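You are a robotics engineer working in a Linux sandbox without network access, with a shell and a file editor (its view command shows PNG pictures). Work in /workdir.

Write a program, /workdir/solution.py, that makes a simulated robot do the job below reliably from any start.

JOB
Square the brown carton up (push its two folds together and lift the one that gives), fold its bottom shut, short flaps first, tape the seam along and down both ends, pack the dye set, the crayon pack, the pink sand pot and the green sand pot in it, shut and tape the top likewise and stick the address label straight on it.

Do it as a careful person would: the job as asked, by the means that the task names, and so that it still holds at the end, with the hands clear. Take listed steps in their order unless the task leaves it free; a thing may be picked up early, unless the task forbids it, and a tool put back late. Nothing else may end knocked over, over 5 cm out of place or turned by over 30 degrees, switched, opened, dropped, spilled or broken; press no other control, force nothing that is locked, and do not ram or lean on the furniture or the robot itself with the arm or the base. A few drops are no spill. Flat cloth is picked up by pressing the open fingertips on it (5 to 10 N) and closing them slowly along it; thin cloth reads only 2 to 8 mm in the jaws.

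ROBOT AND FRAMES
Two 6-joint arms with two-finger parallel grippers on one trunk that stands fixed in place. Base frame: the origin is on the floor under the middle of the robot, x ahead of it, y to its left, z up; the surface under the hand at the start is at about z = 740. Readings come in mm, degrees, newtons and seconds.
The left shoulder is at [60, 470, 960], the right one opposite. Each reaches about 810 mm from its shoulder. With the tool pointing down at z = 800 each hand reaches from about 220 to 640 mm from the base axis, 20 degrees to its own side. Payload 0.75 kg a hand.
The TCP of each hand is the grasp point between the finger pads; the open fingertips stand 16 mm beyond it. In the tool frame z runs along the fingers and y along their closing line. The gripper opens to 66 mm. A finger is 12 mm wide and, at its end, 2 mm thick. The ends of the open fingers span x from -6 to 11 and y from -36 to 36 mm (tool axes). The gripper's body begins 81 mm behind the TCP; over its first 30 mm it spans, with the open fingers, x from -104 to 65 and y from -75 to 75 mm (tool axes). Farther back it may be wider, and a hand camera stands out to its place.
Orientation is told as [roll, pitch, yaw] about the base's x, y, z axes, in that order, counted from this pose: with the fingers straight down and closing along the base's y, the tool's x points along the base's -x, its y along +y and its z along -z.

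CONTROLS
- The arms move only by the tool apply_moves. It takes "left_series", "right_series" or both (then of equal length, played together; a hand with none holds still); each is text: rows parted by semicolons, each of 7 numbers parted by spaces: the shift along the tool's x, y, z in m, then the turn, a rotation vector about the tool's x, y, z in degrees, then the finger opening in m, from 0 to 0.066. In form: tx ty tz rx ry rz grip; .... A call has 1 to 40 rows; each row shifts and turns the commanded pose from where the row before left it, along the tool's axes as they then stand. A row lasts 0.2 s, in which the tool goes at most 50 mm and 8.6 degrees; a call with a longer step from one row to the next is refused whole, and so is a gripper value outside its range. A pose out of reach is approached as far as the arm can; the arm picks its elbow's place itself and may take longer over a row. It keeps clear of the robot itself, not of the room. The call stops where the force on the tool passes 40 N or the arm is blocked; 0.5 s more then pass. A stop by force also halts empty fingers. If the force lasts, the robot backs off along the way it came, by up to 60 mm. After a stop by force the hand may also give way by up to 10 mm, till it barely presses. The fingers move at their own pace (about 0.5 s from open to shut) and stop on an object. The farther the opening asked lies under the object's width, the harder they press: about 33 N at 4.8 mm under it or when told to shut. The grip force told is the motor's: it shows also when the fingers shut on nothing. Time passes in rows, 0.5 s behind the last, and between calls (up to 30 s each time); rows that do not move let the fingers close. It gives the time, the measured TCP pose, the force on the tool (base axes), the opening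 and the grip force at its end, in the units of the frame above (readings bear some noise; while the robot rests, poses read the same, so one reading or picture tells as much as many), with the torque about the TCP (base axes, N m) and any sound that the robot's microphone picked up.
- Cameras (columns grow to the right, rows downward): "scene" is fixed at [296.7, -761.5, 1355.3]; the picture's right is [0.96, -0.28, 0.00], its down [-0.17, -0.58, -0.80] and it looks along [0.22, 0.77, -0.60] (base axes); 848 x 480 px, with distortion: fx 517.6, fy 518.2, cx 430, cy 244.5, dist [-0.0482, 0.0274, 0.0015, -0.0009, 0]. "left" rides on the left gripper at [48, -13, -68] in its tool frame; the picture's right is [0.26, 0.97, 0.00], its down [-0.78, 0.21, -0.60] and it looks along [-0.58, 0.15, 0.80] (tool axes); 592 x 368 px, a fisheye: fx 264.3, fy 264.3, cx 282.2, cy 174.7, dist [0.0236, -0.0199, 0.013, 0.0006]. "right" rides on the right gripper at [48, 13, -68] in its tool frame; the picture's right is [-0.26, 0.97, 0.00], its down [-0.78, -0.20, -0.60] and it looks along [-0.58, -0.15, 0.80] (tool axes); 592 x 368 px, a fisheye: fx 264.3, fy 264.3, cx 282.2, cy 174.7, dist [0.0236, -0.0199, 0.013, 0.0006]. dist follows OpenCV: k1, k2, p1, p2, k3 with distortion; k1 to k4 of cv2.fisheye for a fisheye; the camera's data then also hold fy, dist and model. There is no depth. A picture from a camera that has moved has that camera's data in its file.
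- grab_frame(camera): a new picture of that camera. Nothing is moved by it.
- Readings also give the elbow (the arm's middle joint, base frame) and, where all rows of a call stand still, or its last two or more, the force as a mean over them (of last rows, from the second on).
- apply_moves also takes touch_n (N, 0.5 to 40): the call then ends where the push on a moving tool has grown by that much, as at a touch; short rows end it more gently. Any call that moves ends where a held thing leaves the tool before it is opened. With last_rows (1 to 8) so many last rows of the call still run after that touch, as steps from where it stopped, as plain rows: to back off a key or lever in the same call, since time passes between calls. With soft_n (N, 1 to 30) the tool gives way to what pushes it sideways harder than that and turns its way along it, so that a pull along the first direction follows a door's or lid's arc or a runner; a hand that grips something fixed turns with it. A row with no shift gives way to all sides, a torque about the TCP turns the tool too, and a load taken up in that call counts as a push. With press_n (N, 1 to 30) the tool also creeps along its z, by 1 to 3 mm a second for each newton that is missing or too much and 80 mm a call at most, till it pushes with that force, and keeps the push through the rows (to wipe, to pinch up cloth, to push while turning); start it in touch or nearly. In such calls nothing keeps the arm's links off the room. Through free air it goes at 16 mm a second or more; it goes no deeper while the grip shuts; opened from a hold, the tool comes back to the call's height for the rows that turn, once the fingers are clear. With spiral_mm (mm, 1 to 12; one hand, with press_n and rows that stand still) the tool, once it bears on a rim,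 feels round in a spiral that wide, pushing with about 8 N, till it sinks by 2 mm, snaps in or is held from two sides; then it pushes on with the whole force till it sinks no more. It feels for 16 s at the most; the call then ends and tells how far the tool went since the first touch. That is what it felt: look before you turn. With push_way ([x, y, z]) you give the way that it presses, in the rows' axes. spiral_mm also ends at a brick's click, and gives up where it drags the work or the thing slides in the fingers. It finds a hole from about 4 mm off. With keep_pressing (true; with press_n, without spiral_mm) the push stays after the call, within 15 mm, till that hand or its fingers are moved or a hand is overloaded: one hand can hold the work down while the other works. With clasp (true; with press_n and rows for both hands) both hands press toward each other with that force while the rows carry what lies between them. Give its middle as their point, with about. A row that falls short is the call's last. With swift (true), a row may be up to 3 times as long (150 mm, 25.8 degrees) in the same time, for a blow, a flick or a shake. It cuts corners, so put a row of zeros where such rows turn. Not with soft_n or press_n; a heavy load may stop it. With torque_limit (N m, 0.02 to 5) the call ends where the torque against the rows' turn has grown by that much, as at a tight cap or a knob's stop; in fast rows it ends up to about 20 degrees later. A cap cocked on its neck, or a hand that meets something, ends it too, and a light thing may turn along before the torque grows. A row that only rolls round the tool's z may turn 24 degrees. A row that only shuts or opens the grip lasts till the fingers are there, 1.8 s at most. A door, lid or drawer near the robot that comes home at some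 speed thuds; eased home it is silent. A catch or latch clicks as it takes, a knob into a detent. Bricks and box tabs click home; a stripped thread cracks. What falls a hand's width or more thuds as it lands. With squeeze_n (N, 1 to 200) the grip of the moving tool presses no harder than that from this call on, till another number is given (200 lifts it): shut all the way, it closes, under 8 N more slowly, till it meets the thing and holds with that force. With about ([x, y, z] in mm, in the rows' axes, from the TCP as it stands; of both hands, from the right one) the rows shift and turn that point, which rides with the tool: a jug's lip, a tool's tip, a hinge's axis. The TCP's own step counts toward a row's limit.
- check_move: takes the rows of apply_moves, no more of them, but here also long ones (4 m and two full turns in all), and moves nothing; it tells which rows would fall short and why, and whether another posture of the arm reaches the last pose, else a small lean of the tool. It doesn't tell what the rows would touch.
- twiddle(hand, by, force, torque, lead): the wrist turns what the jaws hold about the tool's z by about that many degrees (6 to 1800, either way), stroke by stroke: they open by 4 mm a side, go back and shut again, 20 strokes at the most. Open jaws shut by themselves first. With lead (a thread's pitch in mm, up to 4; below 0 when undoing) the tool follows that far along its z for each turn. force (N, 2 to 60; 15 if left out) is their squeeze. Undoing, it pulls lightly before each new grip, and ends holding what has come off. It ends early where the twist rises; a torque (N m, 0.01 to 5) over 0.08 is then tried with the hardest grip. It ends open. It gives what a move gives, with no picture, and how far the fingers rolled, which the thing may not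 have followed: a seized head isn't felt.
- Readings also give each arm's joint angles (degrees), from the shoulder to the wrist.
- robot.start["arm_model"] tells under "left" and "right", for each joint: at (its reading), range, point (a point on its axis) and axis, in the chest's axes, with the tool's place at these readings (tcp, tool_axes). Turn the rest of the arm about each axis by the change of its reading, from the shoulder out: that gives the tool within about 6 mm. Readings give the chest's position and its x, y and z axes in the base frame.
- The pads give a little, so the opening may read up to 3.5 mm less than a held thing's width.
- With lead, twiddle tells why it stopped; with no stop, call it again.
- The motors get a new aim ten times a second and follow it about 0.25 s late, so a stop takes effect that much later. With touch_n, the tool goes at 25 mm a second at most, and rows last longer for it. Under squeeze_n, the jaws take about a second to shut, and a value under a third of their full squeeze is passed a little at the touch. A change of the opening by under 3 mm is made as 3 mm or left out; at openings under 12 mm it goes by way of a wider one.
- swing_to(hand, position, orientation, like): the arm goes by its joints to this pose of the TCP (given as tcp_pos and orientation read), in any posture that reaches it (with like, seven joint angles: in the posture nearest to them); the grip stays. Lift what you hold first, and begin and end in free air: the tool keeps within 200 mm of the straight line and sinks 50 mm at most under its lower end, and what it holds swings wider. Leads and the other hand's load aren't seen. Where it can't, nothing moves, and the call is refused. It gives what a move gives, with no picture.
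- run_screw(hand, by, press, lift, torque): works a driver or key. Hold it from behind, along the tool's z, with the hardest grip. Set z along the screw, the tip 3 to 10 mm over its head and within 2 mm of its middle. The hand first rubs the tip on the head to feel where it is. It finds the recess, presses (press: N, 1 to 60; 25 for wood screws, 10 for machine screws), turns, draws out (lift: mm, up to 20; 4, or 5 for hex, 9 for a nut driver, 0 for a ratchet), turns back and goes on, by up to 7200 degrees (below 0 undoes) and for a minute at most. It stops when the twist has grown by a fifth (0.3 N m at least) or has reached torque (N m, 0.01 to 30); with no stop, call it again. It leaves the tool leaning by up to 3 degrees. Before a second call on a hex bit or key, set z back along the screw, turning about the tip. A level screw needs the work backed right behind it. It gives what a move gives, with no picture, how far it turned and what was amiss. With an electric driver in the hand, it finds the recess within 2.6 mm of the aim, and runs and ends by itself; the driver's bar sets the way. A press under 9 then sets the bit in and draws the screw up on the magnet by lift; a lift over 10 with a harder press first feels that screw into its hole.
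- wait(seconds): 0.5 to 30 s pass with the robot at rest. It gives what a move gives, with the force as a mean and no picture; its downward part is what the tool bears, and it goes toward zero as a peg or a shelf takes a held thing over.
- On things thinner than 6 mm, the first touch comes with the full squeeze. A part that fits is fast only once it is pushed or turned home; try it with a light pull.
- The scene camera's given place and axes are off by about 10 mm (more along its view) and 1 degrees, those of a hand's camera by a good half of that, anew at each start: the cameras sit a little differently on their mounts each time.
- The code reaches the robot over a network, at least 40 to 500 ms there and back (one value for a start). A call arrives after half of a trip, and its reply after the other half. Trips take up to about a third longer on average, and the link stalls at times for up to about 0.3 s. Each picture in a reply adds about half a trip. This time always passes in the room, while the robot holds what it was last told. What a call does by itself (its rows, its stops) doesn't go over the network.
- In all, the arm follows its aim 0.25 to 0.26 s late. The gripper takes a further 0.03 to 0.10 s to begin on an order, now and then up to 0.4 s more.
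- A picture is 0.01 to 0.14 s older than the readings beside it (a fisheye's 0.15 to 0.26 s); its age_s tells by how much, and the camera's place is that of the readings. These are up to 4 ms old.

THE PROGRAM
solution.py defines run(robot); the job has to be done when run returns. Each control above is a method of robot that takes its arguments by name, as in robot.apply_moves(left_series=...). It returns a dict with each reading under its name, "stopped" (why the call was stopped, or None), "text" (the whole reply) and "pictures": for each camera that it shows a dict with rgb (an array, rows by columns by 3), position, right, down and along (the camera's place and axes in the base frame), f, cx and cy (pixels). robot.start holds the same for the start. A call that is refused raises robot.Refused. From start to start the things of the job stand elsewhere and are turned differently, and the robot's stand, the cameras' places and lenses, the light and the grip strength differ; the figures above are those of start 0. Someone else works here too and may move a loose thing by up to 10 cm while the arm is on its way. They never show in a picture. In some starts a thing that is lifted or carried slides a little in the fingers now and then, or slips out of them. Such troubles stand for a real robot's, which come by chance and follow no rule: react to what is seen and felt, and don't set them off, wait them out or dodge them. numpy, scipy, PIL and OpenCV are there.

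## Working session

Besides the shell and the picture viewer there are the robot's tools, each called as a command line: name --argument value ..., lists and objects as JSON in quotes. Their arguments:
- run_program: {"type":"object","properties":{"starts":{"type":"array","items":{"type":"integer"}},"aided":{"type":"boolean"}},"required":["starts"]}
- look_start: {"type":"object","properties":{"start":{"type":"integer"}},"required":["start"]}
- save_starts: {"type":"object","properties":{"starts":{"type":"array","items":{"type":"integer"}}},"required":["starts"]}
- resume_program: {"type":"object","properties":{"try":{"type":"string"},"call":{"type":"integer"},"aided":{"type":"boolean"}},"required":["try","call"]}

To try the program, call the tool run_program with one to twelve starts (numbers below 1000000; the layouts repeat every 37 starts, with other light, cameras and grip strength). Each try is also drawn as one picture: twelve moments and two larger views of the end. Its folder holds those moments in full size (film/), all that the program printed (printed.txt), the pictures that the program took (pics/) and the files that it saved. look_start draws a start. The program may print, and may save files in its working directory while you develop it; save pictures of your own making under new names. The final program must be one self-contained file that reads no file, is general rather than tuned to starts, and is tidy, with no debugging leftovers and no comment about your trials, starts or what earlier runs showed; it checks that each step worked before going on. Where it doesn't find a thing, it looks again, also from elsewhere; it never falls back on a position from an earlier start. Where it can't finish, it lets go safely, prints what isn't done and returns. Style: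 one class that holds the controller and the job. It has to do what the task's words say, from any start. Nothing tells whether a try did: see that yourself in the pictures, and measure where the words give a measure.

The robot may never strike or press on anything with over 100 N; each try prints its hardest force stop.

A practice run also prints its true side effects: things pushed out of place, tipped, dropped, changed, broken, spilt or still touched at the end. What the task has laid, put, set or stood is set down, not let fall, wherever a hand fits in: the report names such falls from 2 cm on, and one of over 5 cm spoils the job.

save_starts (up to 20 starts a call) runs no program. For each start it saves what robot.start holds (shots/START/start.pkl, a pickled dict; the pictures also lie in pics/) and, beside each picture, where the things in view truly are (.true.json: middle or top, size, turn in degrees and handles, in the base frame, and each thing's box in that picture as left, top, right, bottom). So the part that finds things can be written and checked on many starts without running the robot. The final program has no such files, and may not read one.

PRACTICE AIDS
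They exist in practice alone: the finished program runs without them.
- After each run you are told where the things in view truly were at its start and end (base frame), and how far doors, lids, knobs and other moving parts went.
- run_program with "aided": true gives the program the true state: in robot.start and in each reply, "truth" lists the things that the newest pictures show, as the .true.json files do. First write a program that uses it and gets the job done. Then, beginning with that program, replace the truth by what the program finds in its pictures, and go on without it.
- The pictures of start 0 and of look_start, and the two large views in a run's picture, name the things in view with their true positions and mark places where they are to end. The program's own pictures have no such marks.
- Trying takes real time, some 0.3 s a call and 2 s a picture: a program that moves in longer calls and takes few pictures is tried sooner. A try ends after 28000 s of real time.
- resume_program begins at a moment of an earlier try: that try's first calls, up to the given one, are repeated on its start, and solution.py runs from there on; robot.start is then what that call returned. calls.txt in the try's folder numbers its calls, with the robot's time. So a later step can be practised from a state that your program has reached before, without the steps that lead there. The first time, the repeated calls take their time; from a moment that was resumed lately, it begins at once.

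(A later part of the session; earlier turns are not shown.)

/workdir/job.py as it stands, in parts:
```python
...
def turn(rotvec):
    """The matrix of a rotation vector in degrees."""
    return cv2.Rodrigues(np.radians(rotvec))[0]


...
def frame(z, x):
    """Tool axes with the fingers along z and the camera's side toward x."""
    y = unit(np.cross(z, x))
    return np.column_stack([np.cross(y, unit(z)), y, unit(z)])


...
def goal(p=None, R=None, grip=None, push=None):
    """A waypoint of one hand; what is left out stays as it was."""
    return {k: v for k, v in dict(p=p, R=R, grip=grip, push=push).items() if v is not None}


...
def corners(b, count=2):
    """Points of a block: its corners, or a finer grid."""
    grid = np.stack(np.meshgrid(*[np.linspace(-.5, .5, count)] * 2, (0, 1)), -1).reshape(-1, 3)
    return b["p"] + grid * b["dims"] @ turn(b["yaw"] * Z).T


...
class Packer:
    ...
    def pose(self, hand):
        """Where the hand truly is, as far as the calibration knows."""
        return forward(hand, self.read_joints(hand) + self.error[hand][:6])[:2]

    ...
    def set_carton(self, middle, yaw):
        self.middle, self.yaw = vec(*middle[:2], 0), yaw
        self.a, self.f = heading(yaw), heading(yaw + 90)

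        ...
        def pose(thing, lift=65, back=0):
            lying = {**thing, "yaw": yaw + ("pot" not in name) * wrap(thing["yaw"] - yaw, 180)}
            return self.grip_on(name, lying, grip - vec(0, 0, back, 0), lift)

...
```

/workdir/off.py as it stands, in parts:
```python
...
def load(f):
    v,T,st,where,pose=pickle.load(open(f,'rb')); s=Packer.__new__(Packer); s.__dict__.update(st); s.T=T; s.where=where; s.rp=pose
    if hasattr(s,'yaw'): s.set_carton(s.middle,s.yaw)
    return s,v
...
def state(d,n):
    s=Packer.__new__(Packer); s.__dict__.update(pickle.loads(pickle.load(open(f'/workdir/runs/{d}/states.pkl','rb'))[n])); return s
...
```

```bash
cd /workdir && cat src/h_tape.py; cat dev.py; cat sm lg2
```

```text
    # ------------------------------------------------------------------ the tape

    def over_gun(self, gun, lift=140, back=75, tilt=5, grip=66):
        along = heading(gun["yaw"])
        return goal(gun["p"] - (42 + back) * along - 17 * np.cross(Z, along) + (8 + lift) * Z, lean(along, tilt), grip)

    def slide_gun(self, gun):
        """Slides the fallen tape gun by its handle to its place, turns it and tips it toward its plate, as far as one grip allows."""
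        roll, pitch, _ = gun["lie"]
        yaw = self.gun_home["yaw"] + pitch * roll / 90
        tip, edge = (80, 61) if roll == 180 else (-.6 * roll, -.3 * roll)

        def route(count, aside, u, tilt, side):
            handle = turn(gun["yaw"] * Z) @ lain(vec(u, -17, 0), *gun["lie"])
            handle[2], R = max(handle[2] - 21, 8), lean(heading(gun["yaw"]), tilt, side)
            place = self.gun_home["p"] + aside * np.sign(tip) * heading(yaw + 90)
            path = [goal(gun["p"] + handle + lift * Z, R, 60) for lift in (80, 0)]
            for shift, swing in ((.2, 0), (.4, 0), (.6, .05), (.8, .2), (1, .4), (1, .6), (1, .8), (1, 1)):
                T = turn(swing * wrap(yaw - gun["yaw"]) * Z)
                path.append(goal(gun["p"] + shift * (place - gun["p"]) + T @ handle + 4 * Z, T @ R, 0))
            pivot, upright = place - edge * heading(yaw + 90), path[-1]
            for T in [turn(t * tip * heading(yaw)) for t in (.3, .6, 1) if tip]:
                path.append(goal(pivot + T @ (upright["p"] - pivot), T @ upright["R"], 0))
            last = path[:count][-1]
            return path[:count] + [goal(last["p"] - 60 * last["R"][:, 2] + 10 * Z, last["R"], 66)]

        def worth(how):
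            path, (_, aside, u, tilt, _) = route(*how), how
            ease = self.ease("right", obstacles, *path)
            return ease + 12 * len(path) * (ease > -8) - abs(tilt - 10) / 10 - (aside + u) / 10

        obstacles = self.others() + [self.outline(0, 950, 8)]
        how = max(product((4, 6, 7, 8, 10, 13), (70, 140), (-118, -72), (28, 10, -8, -25, -40), (1, -1)), key=worth)
        self.check(worth(how) > -20, "the hand doesn't get at the fallen tape gun")
        above, down, *path, away = route(*how)
        self.fly(right=above, over=max(above["p"][2], 1000))
        self.go("right", down, step=18)
        self.ease_off("right")
        self.go("right", goal(grip=0), hold=1)
        self.check(self.holds("right"), "the fallen tape gun isn't in the fingers")
        self.go("right", *path, step=12, spin=4, hold=1)
        self.go("right", goal(grip=66), hold=3)
        self.go("right", away, step=15)

    def recover_gun(self):
        """Unless the tape gun is known to lie handily on its plate, searches for it and lays it so."""
        for _ in range(9):
            gun = self.things.get("tape gun") or self.search("right", "tape gun")
            home = self.gun_home or gun
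            if gun["lie"] == FLAT and size(gun["p"] - home["p"]) < 150 and abs(wrap(gun["yaw"] - home["yaw"])) < 42:
                return
            del self.things["tape gun"]
            if not self.attempt(lambda: self.slide_gun(gun)):
                self.let_go()
        raise RuntimeError("the tape gun can't be picked up again")

    def find_gun(self):
        for _ in range(5):
            self.recover_gun()
            if self.hover("right", "tape gun", self.over_gun, 900):
                return self.things["tape gun"]
        raise RuntimeError("the tape gun doesn't keep its place")

    def take_gun(self):
        """Takes the tape gun by its handle and lifts it a little, so that the butt comes to rest against the hand."""
        gun = self.find_gun()
        self.gun_home, above = self.gun_home or gun, self.over_gun(gun, 70, 0, 28, 46)
        del self.things["tape gun"]
        self.fly(right=above, bend=1 if self.solve("right", above["p"], above["R"], bend=-1) is None else -1)
        self.go("right", self.over_gun(gun, 0, 0, 28, 46), step=18)
        self.ease_off("right")
        self.go("right", goal(grip=0), hold=1)
        self.check_gun()
        self.lever["right"] = GUN_AXES @ ROLLER
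        self.go("right", goal(self.want("right") + 30 * Z, push=3 * Z), goal(self.want("right") + 65 * Z, lean(heading(gun["yaw"]), 37)), step=12)
        self.check_gun()

    def check_gun(self):
        self.check(18 < self.opening("right") < 24.5, "the tape gun doesn't sit in the fingers")

    def sight_gun(self):
        """Measures with the left hand's camera where the roller sits in the right hand's grip."""
        self.check_gun()
        p, R = self.pose("right")
        roller, share, _ = self.fit([self.look("left")], "tape", lambda *roller: [
            p + (part + roller) @ (R @ GUN_AXES).T for part in TAPE], ROLLER, (0, 2, 2))
        self.check(share > .3 and all(abs(roller - ROLLER) < (1, 16, 32)), "the tape gun has slid in the fingers")
        self.lever["right"] = GUN_AXES @ roller

    def put_gun(self):
        """Carries the tape gun back the way it came and lays it where it belongs, drawing it backward in case it droops."""
        G = turn(self.gun_home["yaw"] * Z)
        R, back = G @ GUN_AXES.T, -G[:, 0]
        p = self.gun_home["p"] + G @ vec(-42, -17, 11)
        if "right" in self.unsure:
            self.take_aim("right")
        while self.trail:
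            self.fly(right=self.trail.pop(), bend=-1, step=25, spin=5)
            self.check(self.holds("right"), "the tape gun has slipped out")
        self.fly(right=goal(p + 70 * Z - 20 * back, R, push=3 * Z), bend=0, step=25, spin=5)
        self.go("right", goal(p + 40 * Z - 8 * back), step=15)
        self.set_down("right", p)
        self.check(self.holds("right"), "the tape gun has slipped out")
        self.things["tape gun"] = self.gun_home

    def leave_gun(self):
        """Puts the tape gun down if the hand still has it, and takes the hand up."""
        for _ in range(2):
            if self.holds("right") and self.attempt(self.put_gun):
                break
        self.go("right", goal(grip=46, push=O), hold=1)
        self.lever["right"], self.trail = O, []
        self.fly(right=self.raised("right", self.state["right"], 900), bend=0)

    def restore_gun(self):
        """Sees to it that the tape gun lies as it lay."""
        for _ in range(4):
            gun = self.find_gun()
            if size(gun["p"] - self.gun_home["p"]) < 25 and abs(wrap(gun["yaw"] - self.gun_home["yaw"])) < 15:
                return
            self.persist(self.take_gun, 3)
            self.leave_gun()
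        raise RuntimeError("the tape gun isn't back in its place")

    def gun_at(self, u, z, pitch, push=O, v=0):
        """A waypoint with the roller's axis level over the seam's line and the gun pitched down from a."""
        along, side = cos(pitch) * self.a - sin(pitch) * Z, np.cross(self.a, Z)
        skew = np.degrees((GUN_AXES.T @ self.lever["right"] - ROLLER)[2] / ROLLER[0])
        R = np.column_stack([along, np.cross(side, along), side]) @ turn(np.clip(skew, -4, 7) * Y) @ GUN_AXES.T
        return goal(self.spot(u, v, z) - R @ self.lever["right"], R, push=push + 2 * Z)

    def dab(self, u, z, pitch, way):
        """Presses the roller on harder and harder till the tape is heard to take. Gives how far in it was aimed."""
        self.heard = ""
        for depth in range(0, 28, 3):
            self.go("right", self.gun_at(u + depth * way @ self.a, z + depth * way[2], pitch, min(depth, 4) * way), step=4)
            if "rip" in self.heard:
                break
        self.check("rip" in self.heard, "the tape doesn't take")
        return depth

    def top_pitch(self, u, rim):
        """The gun's pitch on the top: clear of the left hand, but with the wrist well bent."""
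        for pitch in range(104 if u > 50 else 116, 90, -2):
            q = self.solve("right", *map(self.gun_at(u, rim + 12, pitch).get, "pR"), bend=1)
            if q is not None and q[4] > 24 and -110 < q[3] < 0:
                break
        return pitch

    def tape_half(self, rim):
        """Tapes the right end wall and the seam from there past its middle, while the left hand holds the carton."""
        at, pitch = self.gun_at, self.top_pitch(99, rim)
        flat = turn((self.yaw + 180) * Z) @ GUN_AXES.T
        for pose in (goal(self.spot(200, 15, TABLE + 100) - flat @ self.lever["right"], flat, push=3 * Z), at(195, rim + 52, 153)):
            self.fly(right=pose, bend=-1, step=25, spin=5, hold=2)
            self.trail.append(pose)
            self.check_gun()
        self.sight_gun()
        self.move(goal(push=3 * self.a - 16 * Z), [at(170, rim - 26, 158), at(141, rim - 30, 158)], step=14)
        self.check_gun()
        self.check(self.lack("right") < 16, "the tape gun doesn't get beside the end wall")
        self.settle("right")
        self.dab(131, rim - 30, 158, -self.a)
        self.move(goal(push=-16 * Z), [at(150, rim - 25, 158), at(152, rim + 30, 150)], step=12)
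        self.fly(right=at(130, rim + 42, pitch), spin=5)
        self.check_gun()
        self.go("right", at(99, rim + 36, pitch), at(99, rim + 22, pitch), step=8)
        self.settle("right")
        height = rim + 14 - self.dab(99, rim + 14, pitch, -Z)
        for u in (68, 40, 12, -18):
            self.heard, pitch = "", self.top_pitch(u, rim)
            self.go("right", at(u, height, pitch, -4 * Z, 3), step=6)
            for _ in range(3):
                if "rip" not in self.heard:
                    height -= 2
                    self.go("right", *[at(u + back, height, pitch, -4 * Z, 3) for back in (35, 0)], step=6)
            self.check("rip" in self.heard, "the tape doesn't run")
        self.heard = ""
        self.go("right", at(-16, rim + 45, pitch), step=10)
        self.fly(right=at(-6, rim + 52, 154), bend=-1, spin=5)
        self.fly(right=at(205, rim + 70, 154), bend=-1, spin=5, hold=2)
        self.check("snap" in self.heard, "the tape isn't cut")

    def spin_carton(self, rim):
        """Turns the carton clockwise (or a little back) and onto its station, in strokes with opposite corners between the open fingers."""
        def both(yaw, side, off, z, push=0, shift=O):
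            out = heading(yaw + side * 45)
            corner = LONG * heading(yaw) + side * WIDE * heading(yaw + 90) + (off - 25) * out
            tips = {k: self.middle + shift + k * corner + z * Z for k in (-1, 1)}
            return [goal(p, turn(np.interp(p[0], (232, 265), (0, 18)) * out) @ lean(-k * out, 13), 66, -push * k * out) for k, p in tips.items()]

        path = []
        while not path or self.yaw > SEAM + 2:
            top, side = max((wrap(self.yaw + 35 * k + 120, 180) - 120, k) for k in (-1, 1))
            first, shift = top - 35 * side, self.station - self.middle
            last = first - min(self.yaw - SEAM, top + 141)
            if not path:
                self.fly(*both(first, side, 25, rim + 35), over=rim + 35)
            path = [both(yaw - 35 * side, side, 30, rim + 35) for yaw in (-100, -70, -45) if path and yaw < top]
            path += [both(first, side, 20, rim + 25), both(first, side, 18, rim - 28), both(first, side, 0, rim - 28, 4)]
            self.move(*zip(*path), step=14, spin=4)
            self.check(max(self.pose(h)[0][2] for h in HANDS) < rim - 12, "the carton's corners aren't between the fingers")
            path = [both(first + t * (last - first), side, 0, rim - 28, 4, min(2 * t, 1) * shift) for t in np.arange(1, 7) / 6]
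            path += [both(last, side, 18, rim - 28, 0, shift), both(last, side, 22, rim + 30, 0, shift)]
            try:
                self.move(*zip(*path), step=14, spin=4)
            finally:
                self.set_carton(self.station, self.yaw + bearing(self.want("right") - self.want("left")) - top)

    def lay_strip(self, side):
        """Sets the carton right on its station, holds it shut and tapes its right half."""
        rim = RIM[side]
        self.find_carton(side, 15)
        for leeway in (1, 1.2, 1.5):
            if abs(self.yaw - SEAM - 3) > 6 * leeway or size(self.middle - self.station - 4 * X) > 16 * leeway:
                self.spin_carton(rim)
                self.find_carton(side, 15)
        self.check(abs(self.yaw - SEAM) < 15, "the carton doesn't turn")
        self.hold_shut(rim)
        self.take_gun()
        self.tape_half(rim)
        self.leave_gun()
        self.go("left", goal(self.want("left") + 60 * Z, push=O), step=15)

    def tape(self, side):
        """Tapes the seam and both ends in two overlapping strips; for the second, the carton's other end counts as its right one."""
        for about in (0, 180):
            self.set_carton(self.middle, self.yaw + about)
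            self.persist(lambda: self.lay_strip(side), 8, self.recover_gun)
            self.recover_gun()
"""dev wrapper round job.Packer: logging, truth, states"""
import sys,os,pickle,time,traceback,subprocess
sys.path.insert(0,'/workdir')
from job import *
import job
np.set_printoptions(precision=1,suppress=True,linewidth=200)
DRY=bool(os.environ.get('DRY'))
CAL9={'left':vec(1.11,.45,-.46,-2.86,-1.78,.58,2.4,3.07,-.39,.43,-.1,-.06),'right':vec(.39,.48,-.6,-1.98,-.66,2.39,9.97,1.57,-7.78,.44,-.07,.1)}
def cloud(h,st):
    p,R,e,w=forward(h,st['q']); P=np.vstack([fingers(st['grip']),BODY])@R.T+p
    return P,np.vstack([np.linspace(p-130*R[:,2],w,4),np.linspace(w,e,10)])
GP=np.vstack(GUN+[box(-42,135,-58,24,-29,-29)[:6]])-vec(-39,-17,-20)
TMAX=1750; STATES={}; T0=time.time()
def load_state(state):
    if isinstance(state,tuple): return pickle.loads(pickle.load(open(f'/workdir/runs/{state[0]}/states.pkl','rb'))[state[1]])
    return pickle.load(open(f'/workdir/st/{state}.pkl','rb'))
class D(Packer):
    verbose=1
    def __init__(s,robot,state=None):
        if not DRY: sys.stdout=open('log.txt','w',buffering=1)
        s.n=0; s.T={}; s.last=''
        Packer.__init__(s,robot); s.note(robot.start)
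        if state: s.__dict__.update(load_state(state)); s.__dict__.pop('verbose',0)
        if isinstance(state,tuple): s.n=state[1]
    def note(s,r):
        for t in r.get('truth',[]):
            n=t['name']
            if n=='sand pot':
                old=[k for k in s.T if k.startswith('sand pot')]; near=sorted((size(vec(*s.T[k]['centre'])-t['centre']),k) for k in old)
                n=near[0][1] if near and (near[0][0]<30 or len(old)>1) else 'sand pot %d'%len(old)
            s.T[n]=t
    def where(s):
        return next((f'{x.name}:{x.lineno}' for x in traceback.extract_stack()[::-1] if x.name not in('where','call','move','go','fly','plan','check','settle','sight_gun','gun_sits','show','raised','wrapper','look')),'')
    def plan(s,paths,*a,**k):
        S=Packer.plan(s,paths,*a,**k)
        if DRY:
            w=set(); n=len(next(iter(S.values())))
            for i in range(n):
                C={h:cloud(h,S[h][i] if h in S else s.state[h]) for h in HANDS}; d=lambda A,B:np.linalg.norm(A[:,None]-B[None],axis=2).min()
                g=min(d(C['left'][0],C['right'][0])-8,d(C['left'][0],C['right'][1])-40,d(C['left'][1],C['right'][0])-40,d(C['left'][1],C['right'][1])-75)
                if g<15: w.add('HANDS NEAR %d'%(g//10*10))
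                for h in S:
                    q=S[h][i]['q']; wr=forward(h,q)[3]
                    if q[2]<BENT-6: w.add(h+' STRETCHED')
                    if spare(q)<2: w.add(h+' LIMIT')
                    if abs(q[4])<10 and not (len(a)>2 and a[2] is not None): w.add(h+' SINGULAR')
                    if gap(C[h][0],[DECK])<15 or (wr[0]<212 and wr[2]<880): w.add(h+' DECK')
                    if C[h][0][20:,2].min()<745: w.add(h+' TABLE')
                    if h=='right' and s.lever[h].any() and not s.where().startswith(('take_gun','set_down','leave_gun')):
                        P=S[h][i]['p']+GP@(S[h][i]['R']@GUN_AXES).T
                        if P[:,2].min()<TABLE+22: w.add('GUN LOW %d'%((P[:,2].min()-TABLE)//5*5))
                        if gap(P,s.others())<30: w.add('GUN NEAR THING')
            if hasattr(s,'W'): s.W|={x+'@'+s.where().split(':')[0] for x in w}
            elif w or os.environ.get('Q'): print('  ',s.where(),n,*sorted(w),*[np.round(S[h][-1]['q']).astype(int) for h in S])
        return S
    def check(s,good,trouble):
        if not DRY: Packer.check(s,good,trouble)
    def call(s,name,**kw):
        r=Packer.call(s,name,**kw); s.n+=1; s.note(r)
        if DRY: return r
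        if s.reply['time_s']>TMAX: raise TimeoutError('time cap')
        STATES[s.n]=pickle.dumps({**{k:v for k,v in s.__dict__.items() if k not in('robot','views','reply')},'reply':{k:v for k,v in s.reply.items() if k not in('pictures','truth')}})
        if name in('apply_moves','wait'):
            if s.verbose or r['stopped']:
                print(f"[{s.n}|{s.reply['time_s']:.0f}] {s.where()}",*[s.show(h) for h in HANDS if h+'_series' in kw],(r['stopped'] or '')[:130]+s.roller(),r.get('heard',''),end=''); c=s.cartons(); print('' if c==s.last else ' | '+c); s.last=c
            x={k:r[k] for k in r if not k.startswith(('left','right','chest','stopped in')) and k not in('stopped','text','time_s','truth','pictures','stops so far','heard')}
            if x and name!='wait': print('     ',str(x)[:160])
        return r
    def show(s,h):
        p,R=s.pose(h); i=lambda v:','.join('%.0f'%x for x in v); return f"{h[0]} {i(p)} e {i(p-s.want(h))} g{s.opening(h):.0f} F{size(s.force(h)):.0f}"
    def cartons(s):
        o=[f"{''.join(w[0] for w in k.split()[2:])}{t['now']:.0f}" for k,t in s.T.items() if k.startswith('brown carton ') and 'now' in t and abs(t['now'])>3.5 and k[13:] not in('back wall','right wall')]
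        t=s.T.get('brown carton')
        if not t or 'brown carton back wall' not in s.T: return ''
        return '%.0f,%.0f,%.0f y%.0f t%.0f '%(*(vec(*t['centre'])+s.T['brown carton back wall']['centre'])/2,t['yaw'],t['tilt'])+' '.join(sorted(o))
    def save(s,name):
        if DRY: return
        pickle.dump({k:v for k,v in s.__dict__.items() if k not in('robot','views')},open(f'/workdir/st/{name}.pkl','wb')); print('SAVED',name,'call',s.n,os.getcwd())
    def pic(s,cam): return s.call('grab_frame',camera=cam)['pictures'][cam]
    def take_stock(s):
        if DRY:
            s.things,s.edges=pickle.load(open(f'/workdir/lay/{s.robot.arg}.pkl','rb')); s.things['tape gun']['lie']=FLAT; label,s.flat=s.things['label'],s.things.pop('flat carton')
            s.things['feeder']=block(label['p']+26*heading(label['yaw']+90),label['yaw'],(120,118,74)); return
        s.verbose=0; Packer.take_stock(s); s.verbose=1; pickle.dump(({**s.things,'flat carton':s.flat},s.edges),open('lay.pkl','wb')); print('EDGES',s.edges,'ERR',s.error)
    def choose_station(s):
        z=Packer.choose_station(s); s.zones=z; print('STATION',s.station,s.aside); return z
    def choose_place(s):
        p=Packer.choose_place(s); f=s.flat; s.place=dict(p); print('PLACE',vec(*f['p'][:2],f['yaw']),'->',vec(*p['p'][:2],p['yaw'])); return p
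    def park(s,n,z):
        a=s.things[n]['p']; s.zones=z; Packer.park(s,n,z); print('PARKED',n,a[:2],s.things[n]['p'][:2])
    def go_on(s,first=0,last=99):
        for i,(n,f) in enumerate(s.steps()):
            if first<=i<=last:
                if not DRY: print('STEP',i,n,'call',s.n,'wall %.0f cpu %.0f'%(time.time()-T0,time.process_time()))
                f()
        s.let_go()
        if not DRY: print('END call',s.n)
    def tfind(s,name):
        if name=='flat carton':
            t=s.T['brown carton']; return block(vec(*t['centre'][:2],TABLE)+75*heading(t['yaw']),t['yaw'],SIZES[name])
        t=s.T[{'tape gun':'red tape gun','pink sand pot':'sand pot 0','green sand pot':'sand pot 1','label':'address label'}.get(name,name)]
        b=block(vec(*t['centre'][:2],TABLE),t['yaw'],SIZES[name])
        return b
    def find_carton(s,form,angle=0,hands=HANDS):
        if DRY:
            rg=np.random.default_rng(s.n+int(os.environ.get('SEED',0))*1000); J=float(os.environ.get('JIT',0))
            jit=J*rg.uniform(-1,1,4)*{'lying':(5,5,2,2),'standing':(22,22,14,4),'bottom':(12,12,8,0),'top':(12,12,8,0),'open':(12,12,5,0)}[form]
            s.fit=lambda v,c,sh,g,st:(vec(*g)+(jit if len(g)==4 else 0),1,1); s.look=lambda h:None
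            return Packer.find_carton(s,form,angle,hands)
        g=(*s.middle[:2],s.yaw); a=Packer.find_carton(s,form,angle,hands); t=s.T['brown carton']; b=vec(*s.T['brown carton back wall']['centre']); yaw=s.yaw+wrap(t['yaw']-s.yaw,180)
        c=vec(*t['centre']) if form=='lying' else b-76.75*heading(yaw+90) if form=='standing' else (b+t['centre'])/2
        s.gauge=(s.middle-c)*(1,1,0); print('   CARTON',form,'guess',vec(*g),'seen',vec(*s.middle[:2],s.yaw,a),'err',vec(*(s.middle-c)[:2],s.yaw-yaw),'share %.2f'%s.share,s.cartons()); return a
    def fit(s,*a):
        r=Packer.fit(s,*a); s.share=r[1]; s.best=r[0]; s.fits=getattr(s,'fits',[])[-4:]+['%d/%.2f'%(r[2]/100,r[1])]
        if a[1]=='white' and not a[3][0]: print('   LABEL ON',r)
        return r
    def locate(s,views,name,*a):
        if DRY: return s.things.setdefault(name,s.gun_home)
        b=Packer.locate(s,views,name,*a)
        if b is None: print('   NOT SEEN',name,'%.2f'%s.share); return b
        try: t=min((s.tfind(n) for n in ([name] if 'pot' not in name else list(GOODS)[:2])),key=lambda t:size(t['p']-b['p'])); e=vec(*(b['p']-t['p'])[:2],0 if 'pot' in name else wrap(b['yaw']-t['yaw'],180))
        except KeyError: e=None
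        print('   SEEN',name,vec(*b['p'][:2],b['yaw']),'err',e,*((b['lie'],'tilt',s.T.get('red tape gun',{}).get('tilt'),*s.fits) if name=='tape gun' and not a else ('%.2f'%s.share,))); return b
    def look(s,h):
        if DRY: return None
        v=Packer.look(s,h)
        if s.verbose: pickle.dump((v,s.T,{k:x for k,x in s.__dict__.items() if k in('error','things','state','middle','yaw','lever','grey','edges')},s.where(),s.pose('right')),open(f"{s.n:03d}_{h}.pkl",'wb'))
        return v
    def sight_gun(s):
        if DRY: s.lever['right']=GUN_AXES@(ROLLER+float(os.environ.get('JIT',0))*np.random.default_rng(s.n).choice([-13,23])*Z); return
        try: Packer.sight_gun(s)
        finally: print('   LEVER',GUN_AXES.T@s.lever['right'],'%.2f'%s.share,s.roller())
    def check_grip(s,h,n,t):
        if DRY: return
        s.check(s.holds(h),"not in the fingers")
        try: Packer.check_grip(s,h,n,t)
        finally: print('   GRIP',n,s.best,'%.2f'%s.share)
    def holds(s,h): return s.state[h]['grip']==0 if DRY else Packer.holds(s,h)
    def attempt(s,f):
        try: f()
        except RuntimeError as t:
            if DRY and 'room for' not in str(t) and 'no hand' not in str(t): raise
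            s.trouble=str(t); print('TROUBLE',s.n,str(t)[:100],[f"{x.name}:{x.lineno}" for x in traceback.extract_tb(t.__traceback__) if x.name not in('attempt','<lambda>','move','go','fly','check','halt','persist')][-2:])
            if not DRY: s.pic('scene')
            return False
        return True
    def roller(s):
        if DRY or 'red tape gun' not in s.T or not s.lever['right'].any(): return ''
        G,R=s.gunpose(GUN_AXES); r=G+R@vec(141,-50,0); p,T=s.pose('right'); t=s.T['brown carton']; a=heading(s.yaw+wrap(t['yaw']-s.yaw,180))
        d=r-(vec(*t['centre'])+s.T['brown carton back wall']['centre'])/2-49.75*Z
        return ' roller %.0f,%.0f,%.0f RO %.0f,%.0f,%.0f'%(d@a,d@np.cross(Z,a),d[2],*GUN_AXES.T@T.T@(r-p))
    def gunpose(s,Rtg):
        from scipy.optimize import least_squares
        t=s.T['red tape gun']; G=vec(*t['centre']); hd=vec(*t['handles'][0])-G; R0=s.pose('right')[1]@Rtg
        def f(x):
            R=turn(x)@R0; return np.r_[R@vec(-93.4,-17,0)-hd,np.degrees(np.arccos(np.clip(R[2,2],-1,1)))-t['tilt'],np.hypot(*R[:2,0])*wrap(bearing(R[:,0])-t['yaw'])]
        return G,turn(least_squares(f,np.zeros(3)+.01).x)@R0
def guard(f,robot):
    if DRY: return f(robot)
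    try: f(robot)
    except Exception as e:
        print('FAIL',repr(e),[f"{x.name}:{x.lineno}" for x in traceback.extract_tb(e.__traceback__)][1:6]); robot.grab_frame(camera='scene')
    pickle.dump(STATES,open('states.pkl','wb'))
#!/bin/bash
# sm RUN [n]: summary lines + last n lines per start
for d in $(ls -d /workdir/runs/$1_start* | sort -V); do echo "== $(basename $d)"; grep -E "${3:-CARTON|PLACE|STATION|NOT SEEN}" $d/log.txt | cut -c1-170; tail -${2:-3} $d/log.txt | cut -c1-230; done
#!/bin/bash
# lg2 RUN_startN first last [width]
awk -v a=$2 -v b=$3 '{ if (match($0,/^\[[0-9]+/)) {n=substr($0,2,RLENGTH-1)+0}; if (n>=a && n<=b) print }' /workdir/runs/$1/log.txt | cut -c1-${4:-150}
```

```bash
cd /workdir && tail -25 runs/087_start13/log.txt | cut -c1-220; ls runs/087_start13/pics | tail -5; cat runs/087_start13/printed.txt | tail -30 | cut -c1-250; cat m2.py
```

```text
[313|612] tape_half:1165 r 413,-208,1028 e 9,-8,13 g22 F8  roller -7,4,63 RO 192,-33,33 
[314|614] tape_half:1166 r 439,-404,1033 e -0,3,0 g22 F6  roller 192,-9,61 RO 194,-34,23 snap
[315|615] put_gun:1083 r 437,-393,1018 e -0,2,-0 g22 F1  roller 183,-17,44 RO 194,-33,24 
[316|621] put_gun:1083 r 403,-412,821 e 1,-1,1 g22 F8  roller 188,-2,-69 RO 194,-32,24 
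[317|627] put_gun:1085 r 425,-570,822 e -0,-1,1 g22 F4  roller 574,145,-66 RO 194,-29,24 
[318|628] put_gun:1086 r 415,-573,793 e 1,-2,2 g22 F2  roller 573,134,-94 RO 194,-29,25 
[319|630] set_down:447 r 402,-572,749 e -4,-0,-2 g22 F2  roller 571,123,-142 RO 195,-29,25 
[320|632] leave_gun:1096 r 402,-572,749 e -3,0,-2 g46 F1  roller 574,122,-145 RO 194,-31,21 
[321|633] leave_gun:1098 r 405,-573,902 e -1,-1,2 g46 F4  
[322|635] lay_strip:1208 l 340,43,976 e -1,-2,1 g66 F4   | 358,-28,864 y102 t90 bbf90 fbf90 lbf91 lw87 rbf93
STEP 5 packing call 322 wall 1967 cpu 21
[323|636] look_at:745 l 340,43,976 e -1,-1,1 g66 F4 r 404,-572,973 e -2,0,-1 g46 F3  
[324|643] look_at:745 l 303,155,1014 e -2,-1,0 g66 F5 r 305,-223,1014 e 0,1,1 g66 F5  
   CARTON bottom guess [355.  -34.  -80.2] seen [355.  -31.5 -79.7   0. ] err [-3.5 -3.5 -1.7] share 0.85 358,-28,864 y102 t90 bbf90 fbf90 lbf91 lw87 rbf93
[327|644] turn_over:1228 l 303,155,1014 e -2,-1,0 g66 F5 r 305,-223,1014 e 0,1,1 g66 F5  
[328|650] turn_over:1228 l 326,124,901 e -1,-0,1 g66 F1 r 384,-188,900 e 1,-0,-0 g66 F3  
[329|652] turn_over:1229 l 332,93,852 e 0,-2,2 g66 F5 r 379,-159,851 e 1,-1,1 g66 F5  
[330|653] turn_over:1230 l 332,96,849 e -0,1,-1 g66 F3  
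[331|654] turn_over:1231 l 336,84,849 e 1,2,-1 g66 F17 r 377,-146,850 e 1,-1,0 g66 F12   | 360,-29,864 y102 t90 bbf90 fbf90 lbf91 lw87 rbf93
[332|656] turn_over:1232 l 332,83,877 e -2,1,-3 g66 F10 r 373,-145,878 e -3,1,-2 g66 F11   | 356,-29,891 y102 t90 bbf90 fbf90 lbf91 lw87 rbf93
[333|657] turn_over:1234 l 335,79,923 e -4,-3,-2 g66 F8 r 370,-144,924 e -2,2,-1 g66 F9   | 356,-30,938 y101 t90 bbf90 fbf90 lbf91 lw87 rbf93
[334|665] turn_over:1236 l 337,81,926 e -2,-2,1 g66 F8 r 369,-144,927 e -2,1,2 g66 F8   | 353,-30,912 y95 t90 bbf90 fbf90 lbf91 lw87 rbf93
[335|668] turn_over:1238 l 337,120,829 e -2,-4,13 g64 F36 r 370,-106,814 e -1,-1,-1 g66 F15   | 353,10,806 y96 t88 bbf90 fbf90 lbf91 lw87 rbf93
[336|670] turn_over:1239 l 336,118,828 e 0,-22,21 g66 F3 r 371,-108,807 e -1,13,0 g66 F2 stopped in row 4 (left hand): the force on the tool passed its limit at 44 N (the readings are from after the stop); the commanded 
FAIL RuntimeError('stopped in row 4 (left hand): the force on the tool passed its limit at 44 N (the readings are from after the stop); the commanded pose is now the measured one') ['<lambda>:3', 'go_on:95', 'fill:1610',
368_left.png
369_right.json
369_right.png
381_scene.json
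381_scene.png
"""m2.py cols scale files...: montage of png files"""
import sys,cv2,numpy as np,glob
c=int(sys.argv[1]); sc=float(sys.argv[2]); I=[]
for g in sys.argv[3:]:
  for f in sorted(glob.glob('runs/'+g+'.png')):
    im=cv2.resize(cv2.imread(f),(int(592*sc),int(368*sc)),interpolation=cv2.INTER_AREA); cv2.putText(im,f.split('start')[1][:-4].replace('/pics',''),(3,12),0,.4,(0,255,255)); I.append(im)
I+=[I[0]*0]*(-len(I)%c); cv2.imwrite('v/a.png',np.vstack([np.hstack(I[k:k+c]) for k in range(0,len(I),c)]))
```

View /workdir/runs/087_start13/pics/381_scene.png

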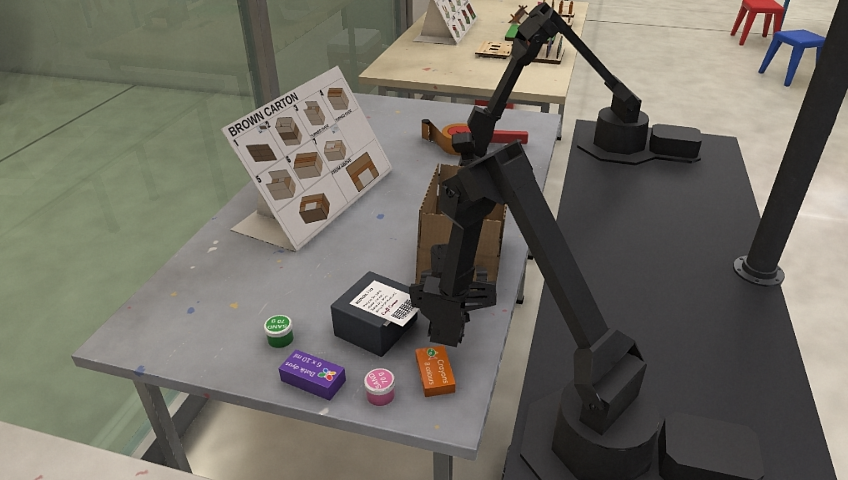

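```bash
cd /workdir && grep -E "STATION|PLACE|PARKED|SEEN" runs/087_start13/log.txt | cut -c1-200; python3 -c "
import pickle,numpy as np
np.set_printoptions(precision=1,suppress=True)
t,e=pickle.load(open('lay/13.pkl','rb')); print(e)
for k,v in t.items(): print(k,v)
"; ls runs/087_start13 | grep -v pkl; cat off.py
```

```text
   SEEN pink sand pot [347. 178. -10.] err [-1. -3.  0.] 0.52
   SEEN green sand pot [523.5  26.5 -20. ] err [-1.5 -3.5  0. ] 0.56
   SEEN dye set [ 305.5   88.5 -175.5] err [-1.5 -2.5 -0.5] 0.97
   SEEN crayon pack [331.5 316.5 -64. ] err [-0.5 -2.5  0. ] 0.86
   SEEN flat carton [ 336. -164.  -91.] err [-3.7 -4.   0. ] 0.90
   SEEN tape gun [ 443.5 -547.5    9. ] err [-0.5 -1.5 -1. ] (0, 0, 29) tilt 0 3/0.01 3/0.01 3/0.01 -102/-0.50 -102/-0.50
   SEEN label [ 439.5  239.  -107. ] err [ 0.5 -3.  -1. ] 0.78
PLACE [ 336. -164.  -91.] -> [ 400. -160.  -90.]
STATION [360. -30.   0.] 40
   SEEN dye set [ 306.    89.  -175.5] err [-1.  -2.  -0.5] 0.76
PARKED dye set [305.5  88.5] [530. 383.]
   SEEN pink sand pot [347.5 179.5 -10. ] err [-0.5 -1.5  0. ] 0.59
PARKED pink sand pot [347. 178.] [410. 383.]
   SEEN green sand pot [524.   26.5 -20. ] err [-1.  -3.5  0. ] 0.33
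PARKED green sand pot [523.5  26.5] [630. 303.]
   SEEN tape gun [ 444.5 -548.5    9.5] err [ 0.5 -2.5 -0.5] 0.70
   SEEN tape gun [ 440.  -546.5   14. ] err [ 0.  -3.5 -1. ] 0.71
[175. 500.]
pink sand pot {'p': array([348., 181., 740.]), 'yaw': -3.0, 'dims': array([50., 50., 38.])}
green sand pot {'p': array([525.,  30., 740.]), 'yaw': -3.0, 'dims': array([50., 50., 38.])}
dye set {'p': array([307.,  91., 740.]), 'yaw': 5.0, 'dims': array([100.,  50.,  32.])}
crayon pack {'p': array([332., 319., 740.]), 'yaw': 116.0, 'dims': array([92., 52., 22.])}
label {'p': array([439., 242., 740.]), 'yaw': -106.0, 'dims': array([ 76., 114.,  75.])}
flat carton {'p': array([ 339.7, -160. ,  740. ]), 'yaw': -91.0, 'dims': array([374., 244.,  13.])}
tape gun {'p': array([ 400., -496.,  740.]), 'yaw': 10, 'dims': array([307., 125.,  58.])}
calls.txt
film
film.png
log.txt
pics
printed.txt
solution.py
"""offline helpers: load a saved hand picture with the controller's state"""
import sys,glob; sys.path.insert(0,'/workdir')
from dev import *
def load(f):
    v,T,st,where,pose=pickle.load(open(f,'rb')); s=Packer.__new__(Packer); s.__dict__.update(st); s.T=T; s.where=where; s.rp=pose
    if hasattr(s,'yaw'): s.set_carton(s.middle,s.yaw)
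    return s,v
def draw(s,v,im,parts,c=(0,255,255),k=1):
    o,A=s.camera(v)
    for P in parts:
        from scipy.spatial import ConvexHull
        L=unit(P-o); F=frame(L.mean(0),A[:,0]); Q=L@F; H=ConvexHull(Q[:,:2]/np.maximum(Q[:,2:],.02)).vertices
        E=np.vstack([np.linspace(P[a],P[b],12) for a,b in zip(H,np.roll(H,-1))]); cv2.polylines(im,[np.int32(k*pixels(v,(E-o)@A))],True,c,1)
def gunpose(s):
    from scipy.optimize import least_squares
    t=s.T['red tape gun']; G=vec(*t['centre']); hd=vec(*t['handles'][0])-G; R0=s.rp[1]@GUN_AXES
    f=lambda x:(lambda R:np.r_[R@vec(-93.4,-17,0)-hd,np.degrees(np.arccos(np.clip(R[2,2],-1,1)))-t['tilt'],np.hypot(*R[:2,0])*wrap(bearing(R[:,0])-t['yaw'])])(turn(x)@R0)
    return G,turn(least_squares(f,np.zeros(3)+.01).x)@R0
def show(I,c):
    I=list(I); I+=[I[0]*0]*(-len(I)%c); cv2.imwrite('/workdir/v/a.png',np.vstack([np.hstack(I[k:k+c]) for k in range(0,len(I),c)]))
import json
def state(d,n):
    s=Packer.__new__(Packer); s.__dict__.update(pickle.loads(pickle.load(open(f'/workdir/runs/{d}/states.pkl','rb'))[n])); return s
def views_of(d,lo=1,hi=40):
    """hand pictures of a run as views, with the numbers of their calls"""
    S=pickle.load(open(f'/workdir/runs/{d}/states.pkl','rb')); out=[]
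    C=[l for l in open(f'/workdir/runs/{d}/calls.txt')]
    for f in sorted(glob.glob(f'/workdir/runs/{d}/pics/*_left.json')+glob.glob(f'/workdir/runs/{d}/pics/*_right.json')):
        n=int(f.split('/')[-1][:3]); h=f.split('_')[-1][:-5]
        if not lo<=n<=hi: continue
        j=json.load(open(f)); best=None
        for k in range(max(1,n-25),n+1):
            if k not in S: continue
            r=pickle.loads(S[k])['reply']; q=np.delete(vec(*r[h+'_joint angles']),2); p,R=forward(h,q)[:2]; m=R.T@(vec(*j['position'])-p)
            A=np.column_stack([j[x] for x in('right','down','along')]); e=size(m-vec(48,-13 if h=='left' else 13,-84))+100*size(R.T@A[:,2]-vec(-.58,.15 if h=='left' else -.15,.8))
            if best is None or e<best[0]-1e-6: best=e,k,q,m,R.T@A
        out.append(dict(j,rgb=cv2.imread(f[:-4]+'png')[...,::-1].copy(),hand=h,q=best[2],mount=best[3:],n=best[1],e=best[0]))
    return out
```

```bash
cd /workdir && export OMP_NUM_THREADS=1 && cat > t.py <<'E'
from off import *
s=state('087_start13',335)
p,R=s.pose('left'); print(p,R)
for nm,P in (('rail',BODY[:32]),('cam',BODY[32:40]),('brk',BODY[40:]),('wrist',WRIST)):
    Q=p+P@R.T
    print(nm,Q.min(0),Q.max(0),[round(gap(Q,[s.things[k]]),1) for k in('label','feeder')])
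print(s.things['label'],s.things['feeder'],corners(s.things['feeder'])[::2],corners(s.things['label'])[::2])
E
python3 t.py; cat plan.py; grep -h "turn_over:123[89]" runs/087_start*/log.txt | cut -c1-110 | head -30
```

```text
[336.5 119.5 829.1] [[-0.2  1.   0.1]
 [ 0.1  0.1 -1. ]
 [-1.  -0.2 -0.1]]
rail [242.2 197.4 811.6] [405.8 255.9 892.9] [np.float64(-13.4), np.float64(4.4)]
cam [285.7 207.  774.1] [346.4 243.9 824.6] [np.float64(27.9), np.float64(48.9)]
brk [292.4 212.  874.9] [370.7 281.8 966.7] [np.float64(62.7), np.float64(74.3)]
wrist [272.8 259.8 816.3] [352.2 345.2 897.3] [np.float64(51.7), np.float64(75.7)]
{'p': array([439.5, 239. , 740. ]), 'yaw': np.float64(-107.0), 'dims': array([ 76., 114.,  75.]), 'lie': (0, 0, 29)} {'p': array([464.4, 231.4, 740. ]), 'yaw': np.float64(-107.0), 'dims': array([120., 118.,  74.])} [[425.5 306.  740. ]
 [390.4 191.3 740. ]
 [538.3 271.5 740. ]
 [503.2 156.8 740. ]] [[396.1 292.  740. ]
 [373.9 219.3 740. ]
 [505.1 258.7 740. ]
 [482.9 186.  740. ]]
"""plan.py last starts...: dry run of the job on stored layouts, with a drawing"""
import sys,os; sys.path.insert(0,'/workdir')
from sweep import *
import copy
def one(i):
    s=D(Mock(str(i))); s.W=set(); o=io.StringIO(); s.take_stock(); T0=copy.deepcopy({**s.things,'f':s.flat}); t=time.time()
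    with contextlib.redirect_stdout(o):
        s.check=lambda g,t:g or ('room' in t or 'no hand' in t) and 1/0 if 0 else (None if g or not('room' in t or 'no hand' in t) else Packer.check(s,g,'   '+t[6:]))
        tr(s,s.make_room); T1=copy.deepcopy(s.things)
        tr(s,lambda:s.go_on(2,int(sys.argv[1])))
    im=np.full((230,560,3),255,np.uint8); px=lambda P:np.int32(np.c_[(560-P[:,1])/2.4,(720-P[:,0])/2.4])
    def dr(b,c,t=1): cv2.polylines(im,[cv2.convexHull(px(corners(b)))],True,c,t)
    for b in getattr(s,'zones',[]): dr(b,(200,200,200))
    for b in T0.values(): dr(b,(255,0,0))
    for b in T1.values(): dr(b,(0,0,255))
    dr(s.place,(0,160,0)); cv2.polylines(im,[px(vec((720,s.edges[1]),s.edges,(s.edges[0],-780)))],False,0); cv2.putText(im,str(i),(5,15),0,.5,0)
    W=sorted(w for w in s.W if not w.startswith(('HANDS NEAR 10','HANDS NEAR 0@fold_long')))
    return f'{i} '+' '.join(l for l in o.getvalue().split('\n') if l.startswith(('STA','PLA')))+f" parks {o.getvalue().count('PARKED')} {time.time()-t:.0f}s "+'; '.join(W).replace('HANDS NEAR','HN'),im
if __name__=='__main__':
    R=Pool(2).map(one,[int(a) for a in sys.argv[2:]])
    for o,_ in R: print(o)
    I=[r[1] for r in R]; I+=[I[0]*0]*(-len(I)%3); cv2.imwrite('/workdir/v/a.png',np.vstack([np.hstack(I[k:k+3]) for k in range(0,len(I),3)]))
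[335|668] turn_over:1238 l 337,120,829 e -2,-4,13 g64 F36 r 370,-106,814 e -1,-1,-1 g66 F15   | 353,10,806 y96
[336|670] turn_over:1239 l 336,118,828 e 0,-22,21 g66 F3 r 371,-108,807 e -1,13,0 g66 F2 stopped in row 4 (lef
FAIL RuntimeError('stopped in row 4 (left hand): the force on the tool passed its limit at 44 N (the readings 
[309|660] turn_over:1238 l 359,135,816 e -1,1,1 g66 F13 r 387,-92,815 e -5,3,-0 g66 F12   | 370,25,804 y97 t90
[310|662] turn_over:1239 l 354,151,804 e -3,1,-3 g66 F7 r 392,-110,805 e -2,0,-2 g66 F7   | 370,24,790 y98 t90
[267|662] turn_over:1238 l 345,122,817 e -5,-2,1 g66 F12 r 378,-101,815 e -4,4,-0 g66 F10   | 361,10,802 y96 t
[268|665] turn_over:1239 l 345,140,806 e -2,-0,-1 g66 F7 r 383,-119,805 e -1,2,-2 g66 F7   | 360,10,790 y96 t9
[352|719] turn_over:1238 l 352,133,819 e -2,-1,4 g66 F11 r 381,-93,816 e -5,2,-0 g66 F11   | 360,18,802 y95 t9
[353|722] turn_over:1239 l 353,150,806 e 1,0,-1 g66 F7 r 387,-110,804 e -1,1,-2 g66 F8   | 362,18,790 y95 t90 
[317|786] turn_over:1238 l 360,133,816 e 0,-1,-0 g66 F13 r 391,-96,815 e -0,-1,-1 g66 F11   | 374,18,802 y95 t
[318|789] turn_over:1239 l 358,149,805 e 1,-1,-2 g66 F7 r 394,-111,806 e -0,-0,-1 g66 F7   | 373,18,790 y96 t9
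[358|715] turn_over:1238 l 329,115,816 e -1,1,1 g66 F13 r 359,-112,817 e -3,2,1 g66 F13   | 344,3,804 y98 t90 
[359|717] turn_over:1239 l 325,131,806 e -3,1,-1 g66 F6 r 363,-130,804 e -1,0,-2 g66 F7   | 344,2,790 y99 t90 
[319|666] turn_over:1238 l 359,134,817 e -1,-0,2 g66 F13 r 391,-96,816 e -1,-1,0 g66 F13   | 370,26,804 y98 t9
[320|669] turn_over:1239 l 356,149,805 e -1,-1,-1 g66 F7 r 391,-112,805 e -3,-1,-1 g66 F7   | 370,26,790 y98 t
[303|665] turn_over:1238 l 347,122,815 e -4,-2,-1 g66 F11 r 380,-101,816 e -3,3,0 g66 F10   | 356,12,797 y96 t
[304|668] turn_over:1239 l 347,141,806 e -2,1,-1 g66 F7 r 386,-120,804 e 1,0,-3 g66 F7   | 360,12,790 y96 t90 
[293|636] turn_over:1238 l 326,114,816 e -1,0,0 g66 F11 r 354,-111,815 e -6,4,-1 g66 F10   | 338,-2,803 y96 t9
[294|638] turn_over:1239 l 323,130,805 e -2,0,-1 g66 F7 r 360,-129,805 e -1,1,-2 g66 F7   | 339,-2,790 y97 t90
[337|740] turn_over:1238 l 325,111,815 e -2,-3,-1 g66 F11 r 356,-113,815 e -3,2,-1 g66 F10   | 327,-2,798 y94 
[338|742] turn_over:1239 l 325,130,804 e 0,0,-3 g66 F7 r 362,-132,804 e 0,-2,-3 g66 F7   | 328,-3,790 y94 t90 
[284|603] turn_over:1238 l 361,134,815 e 1,0,-1 g66 F12 r 395,-95,817 e 3,-0,1 g66 F13   | 378,17,804 y95 t90 
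[285|606] turn_over:1239 l 358,150,804 e 0,-0,-3 g66 F7 r 396,-111,807 e 2,-1,-0 g66 F8   | 378,17,790 y95 t90
[308|663] turn_over:1238 l 358,134,817 e -2,-0,1 g66 F10 r 389,-94,816 e -3,1,0 g66 F12   | 368,19,800 y94 t88
[309|665] turn_over:1239 l 356,150,806 e -2,0,-1 g66 F6 r 392,-111,806 e -2,-0,-1 g66 F8   | 368,18,790 y95 t9
```

```bash
cd /workdir && export OMP_NUM_THREADS=1 && cat > t.py <<'E'
from off import *
s=state('087_start13',335); s.set_carton(O,0)
def both(off, z, tilt, roll, push=0):
    ways = s.a, -s.a
    return [goal(s.middle - (LONG + off) * w + z * Z, turn(tilt * np.cross(Z, w)) @ turn((roll - 15) * s.a) @ frame(w, Z), 66, push * w) for w in ways]
end=RIM["bottom"] + TABLE - 850
for a in ((45,900,35,0),(15,850,12,0),(2,850,12,0),(2,end-1,12,180),(18,end+3,15,180),(25,end+50,24,180)):
  for g in both(*a)[:1]:
    p,R=g['p'],g['R']; print(a)
    for nm,P in (('rail',BODY[:32]),('cam',BODY[32:40]),('brk',BODY[40:]),('wrist',WRIST)):
        Q=p+P@R.T; Q=Q[Q[:,2]<822]
        if len(Q): print('   ',nm,Q.min(0),Q.max(0))
for i in range(37):
    t,e=pickle.load(open(f'lay/{i}.pkl','rb')); print(i,t['label']['p'][:2],t['label']['yaw'],e,end=' | ')
E
python3 t.py
```

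```text
(45, 900, 35, 0)
(15, 850, 12, 0)
    rail [-232.7   65.2  816.7] [-232.7   65.2  816.7]
    brk [-314.1  -58.1  759.4] [-251.3    9.8  822. ]
(2, 850, 12, 0)
    rail [-219.7   65.2  816.7] [-219.7   65.2  816.7]
    brk [-301.1  -58.1  759.4] [-238.3    9.8  822. ]
(2, 802.75, 12, 180)
    rail [-245.8  -29.8  784.6] [-209.1   78.8  821.1]
    cam [-242.4  -41.9  753.5] [-207.2   18.6  809.6]
    wrist [-343.2  -21.8  800.2] [-268.7   16.1  813.9]
(18, 806.75, 15, 180)
    rail [-262.3  -29.8  793.9] [-226.4   74.1  819.6]
    cam [-260.6  -41.9  762.9] [-222.9   18.6  819.7]
    wrist [-310.   -21.8  812.3] [-284.4   16.1  816.6]
(25, 853.75, 24, 180)
0 [578. 244.] -103.0 [275. 455.] | 1 [601. 114.] -89.0 [225. 450.] | 2 [555.  90.] -90.0 [230. 390.] | 3 [601.  46.] -67.5 [230. 345.] | 4 [537.  42.] -78.0 [220. 400.] | 5 [634. 144.] -117.0 [275. 495.] | 6 [642. 162.] -104.0 [275. 450.] | 7 [563.  167.5] -93.0 [220. 550.] | 8 [555. 140.] -90.0 [230. 445.] | 9 [619.  149.5] -103.0 [235. 495.] | 10 [535.  58.] -63.0 [175. 400.] | 11 [448. 182.] -83.5 [190. 400.] | 12 [546.  118.5] -108.5 [180. 395.] | 13 [439. 242.] -106.0 [175. 500.] | 14 [633.  94.] -105.0 [275. 400.] | 15 [605. 240.] -90.0 [275. 550.] | 16 [568. 104.] -105.0 [225. 450.] | 17 [521.5 252. ] -114.0 [230. 445.] | 18 [544. 111.] -77.0 [225. 400.] | 19 [597. 113.] -103.0 [225. 350.] | 20 [616.5 107. ] -55.5 [225. 450.] | 21 [634. 127.] -88.0 [275. 350.] | 22 [561. 207.] -104.0 [225. 450.] | 23 [555. 140.] -90.0 [225. 450.] | 24 [522.  92.] -77.0 [175. 350.] | 25 [541.  58.] -101.0 [225. 350.] | 26 [ 645. -105.] -81.0 [275. 340.] | 27 [609. 137.] -113.0 [225. 450.] | 28 [596.  58.] -98.0 [225. 400.] | 29 [555. 190.] -90.0 [225. 450.] | 30 [616.  40.] -91.0 [275. 350.] | 31 [655. 140.] -90.0 [325. 450.]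 | 32 [619.  85.] -79.0 [225. 450.] | 33 [605. -15.] -61.0 [235. 345.] | 34 [661.5 107.5] -106.0 [280. 445.] | 35 [531. 205.] -63.0 [175. 450.] | 36 [555. 140.] -90.0 [225. 450.] | 
```

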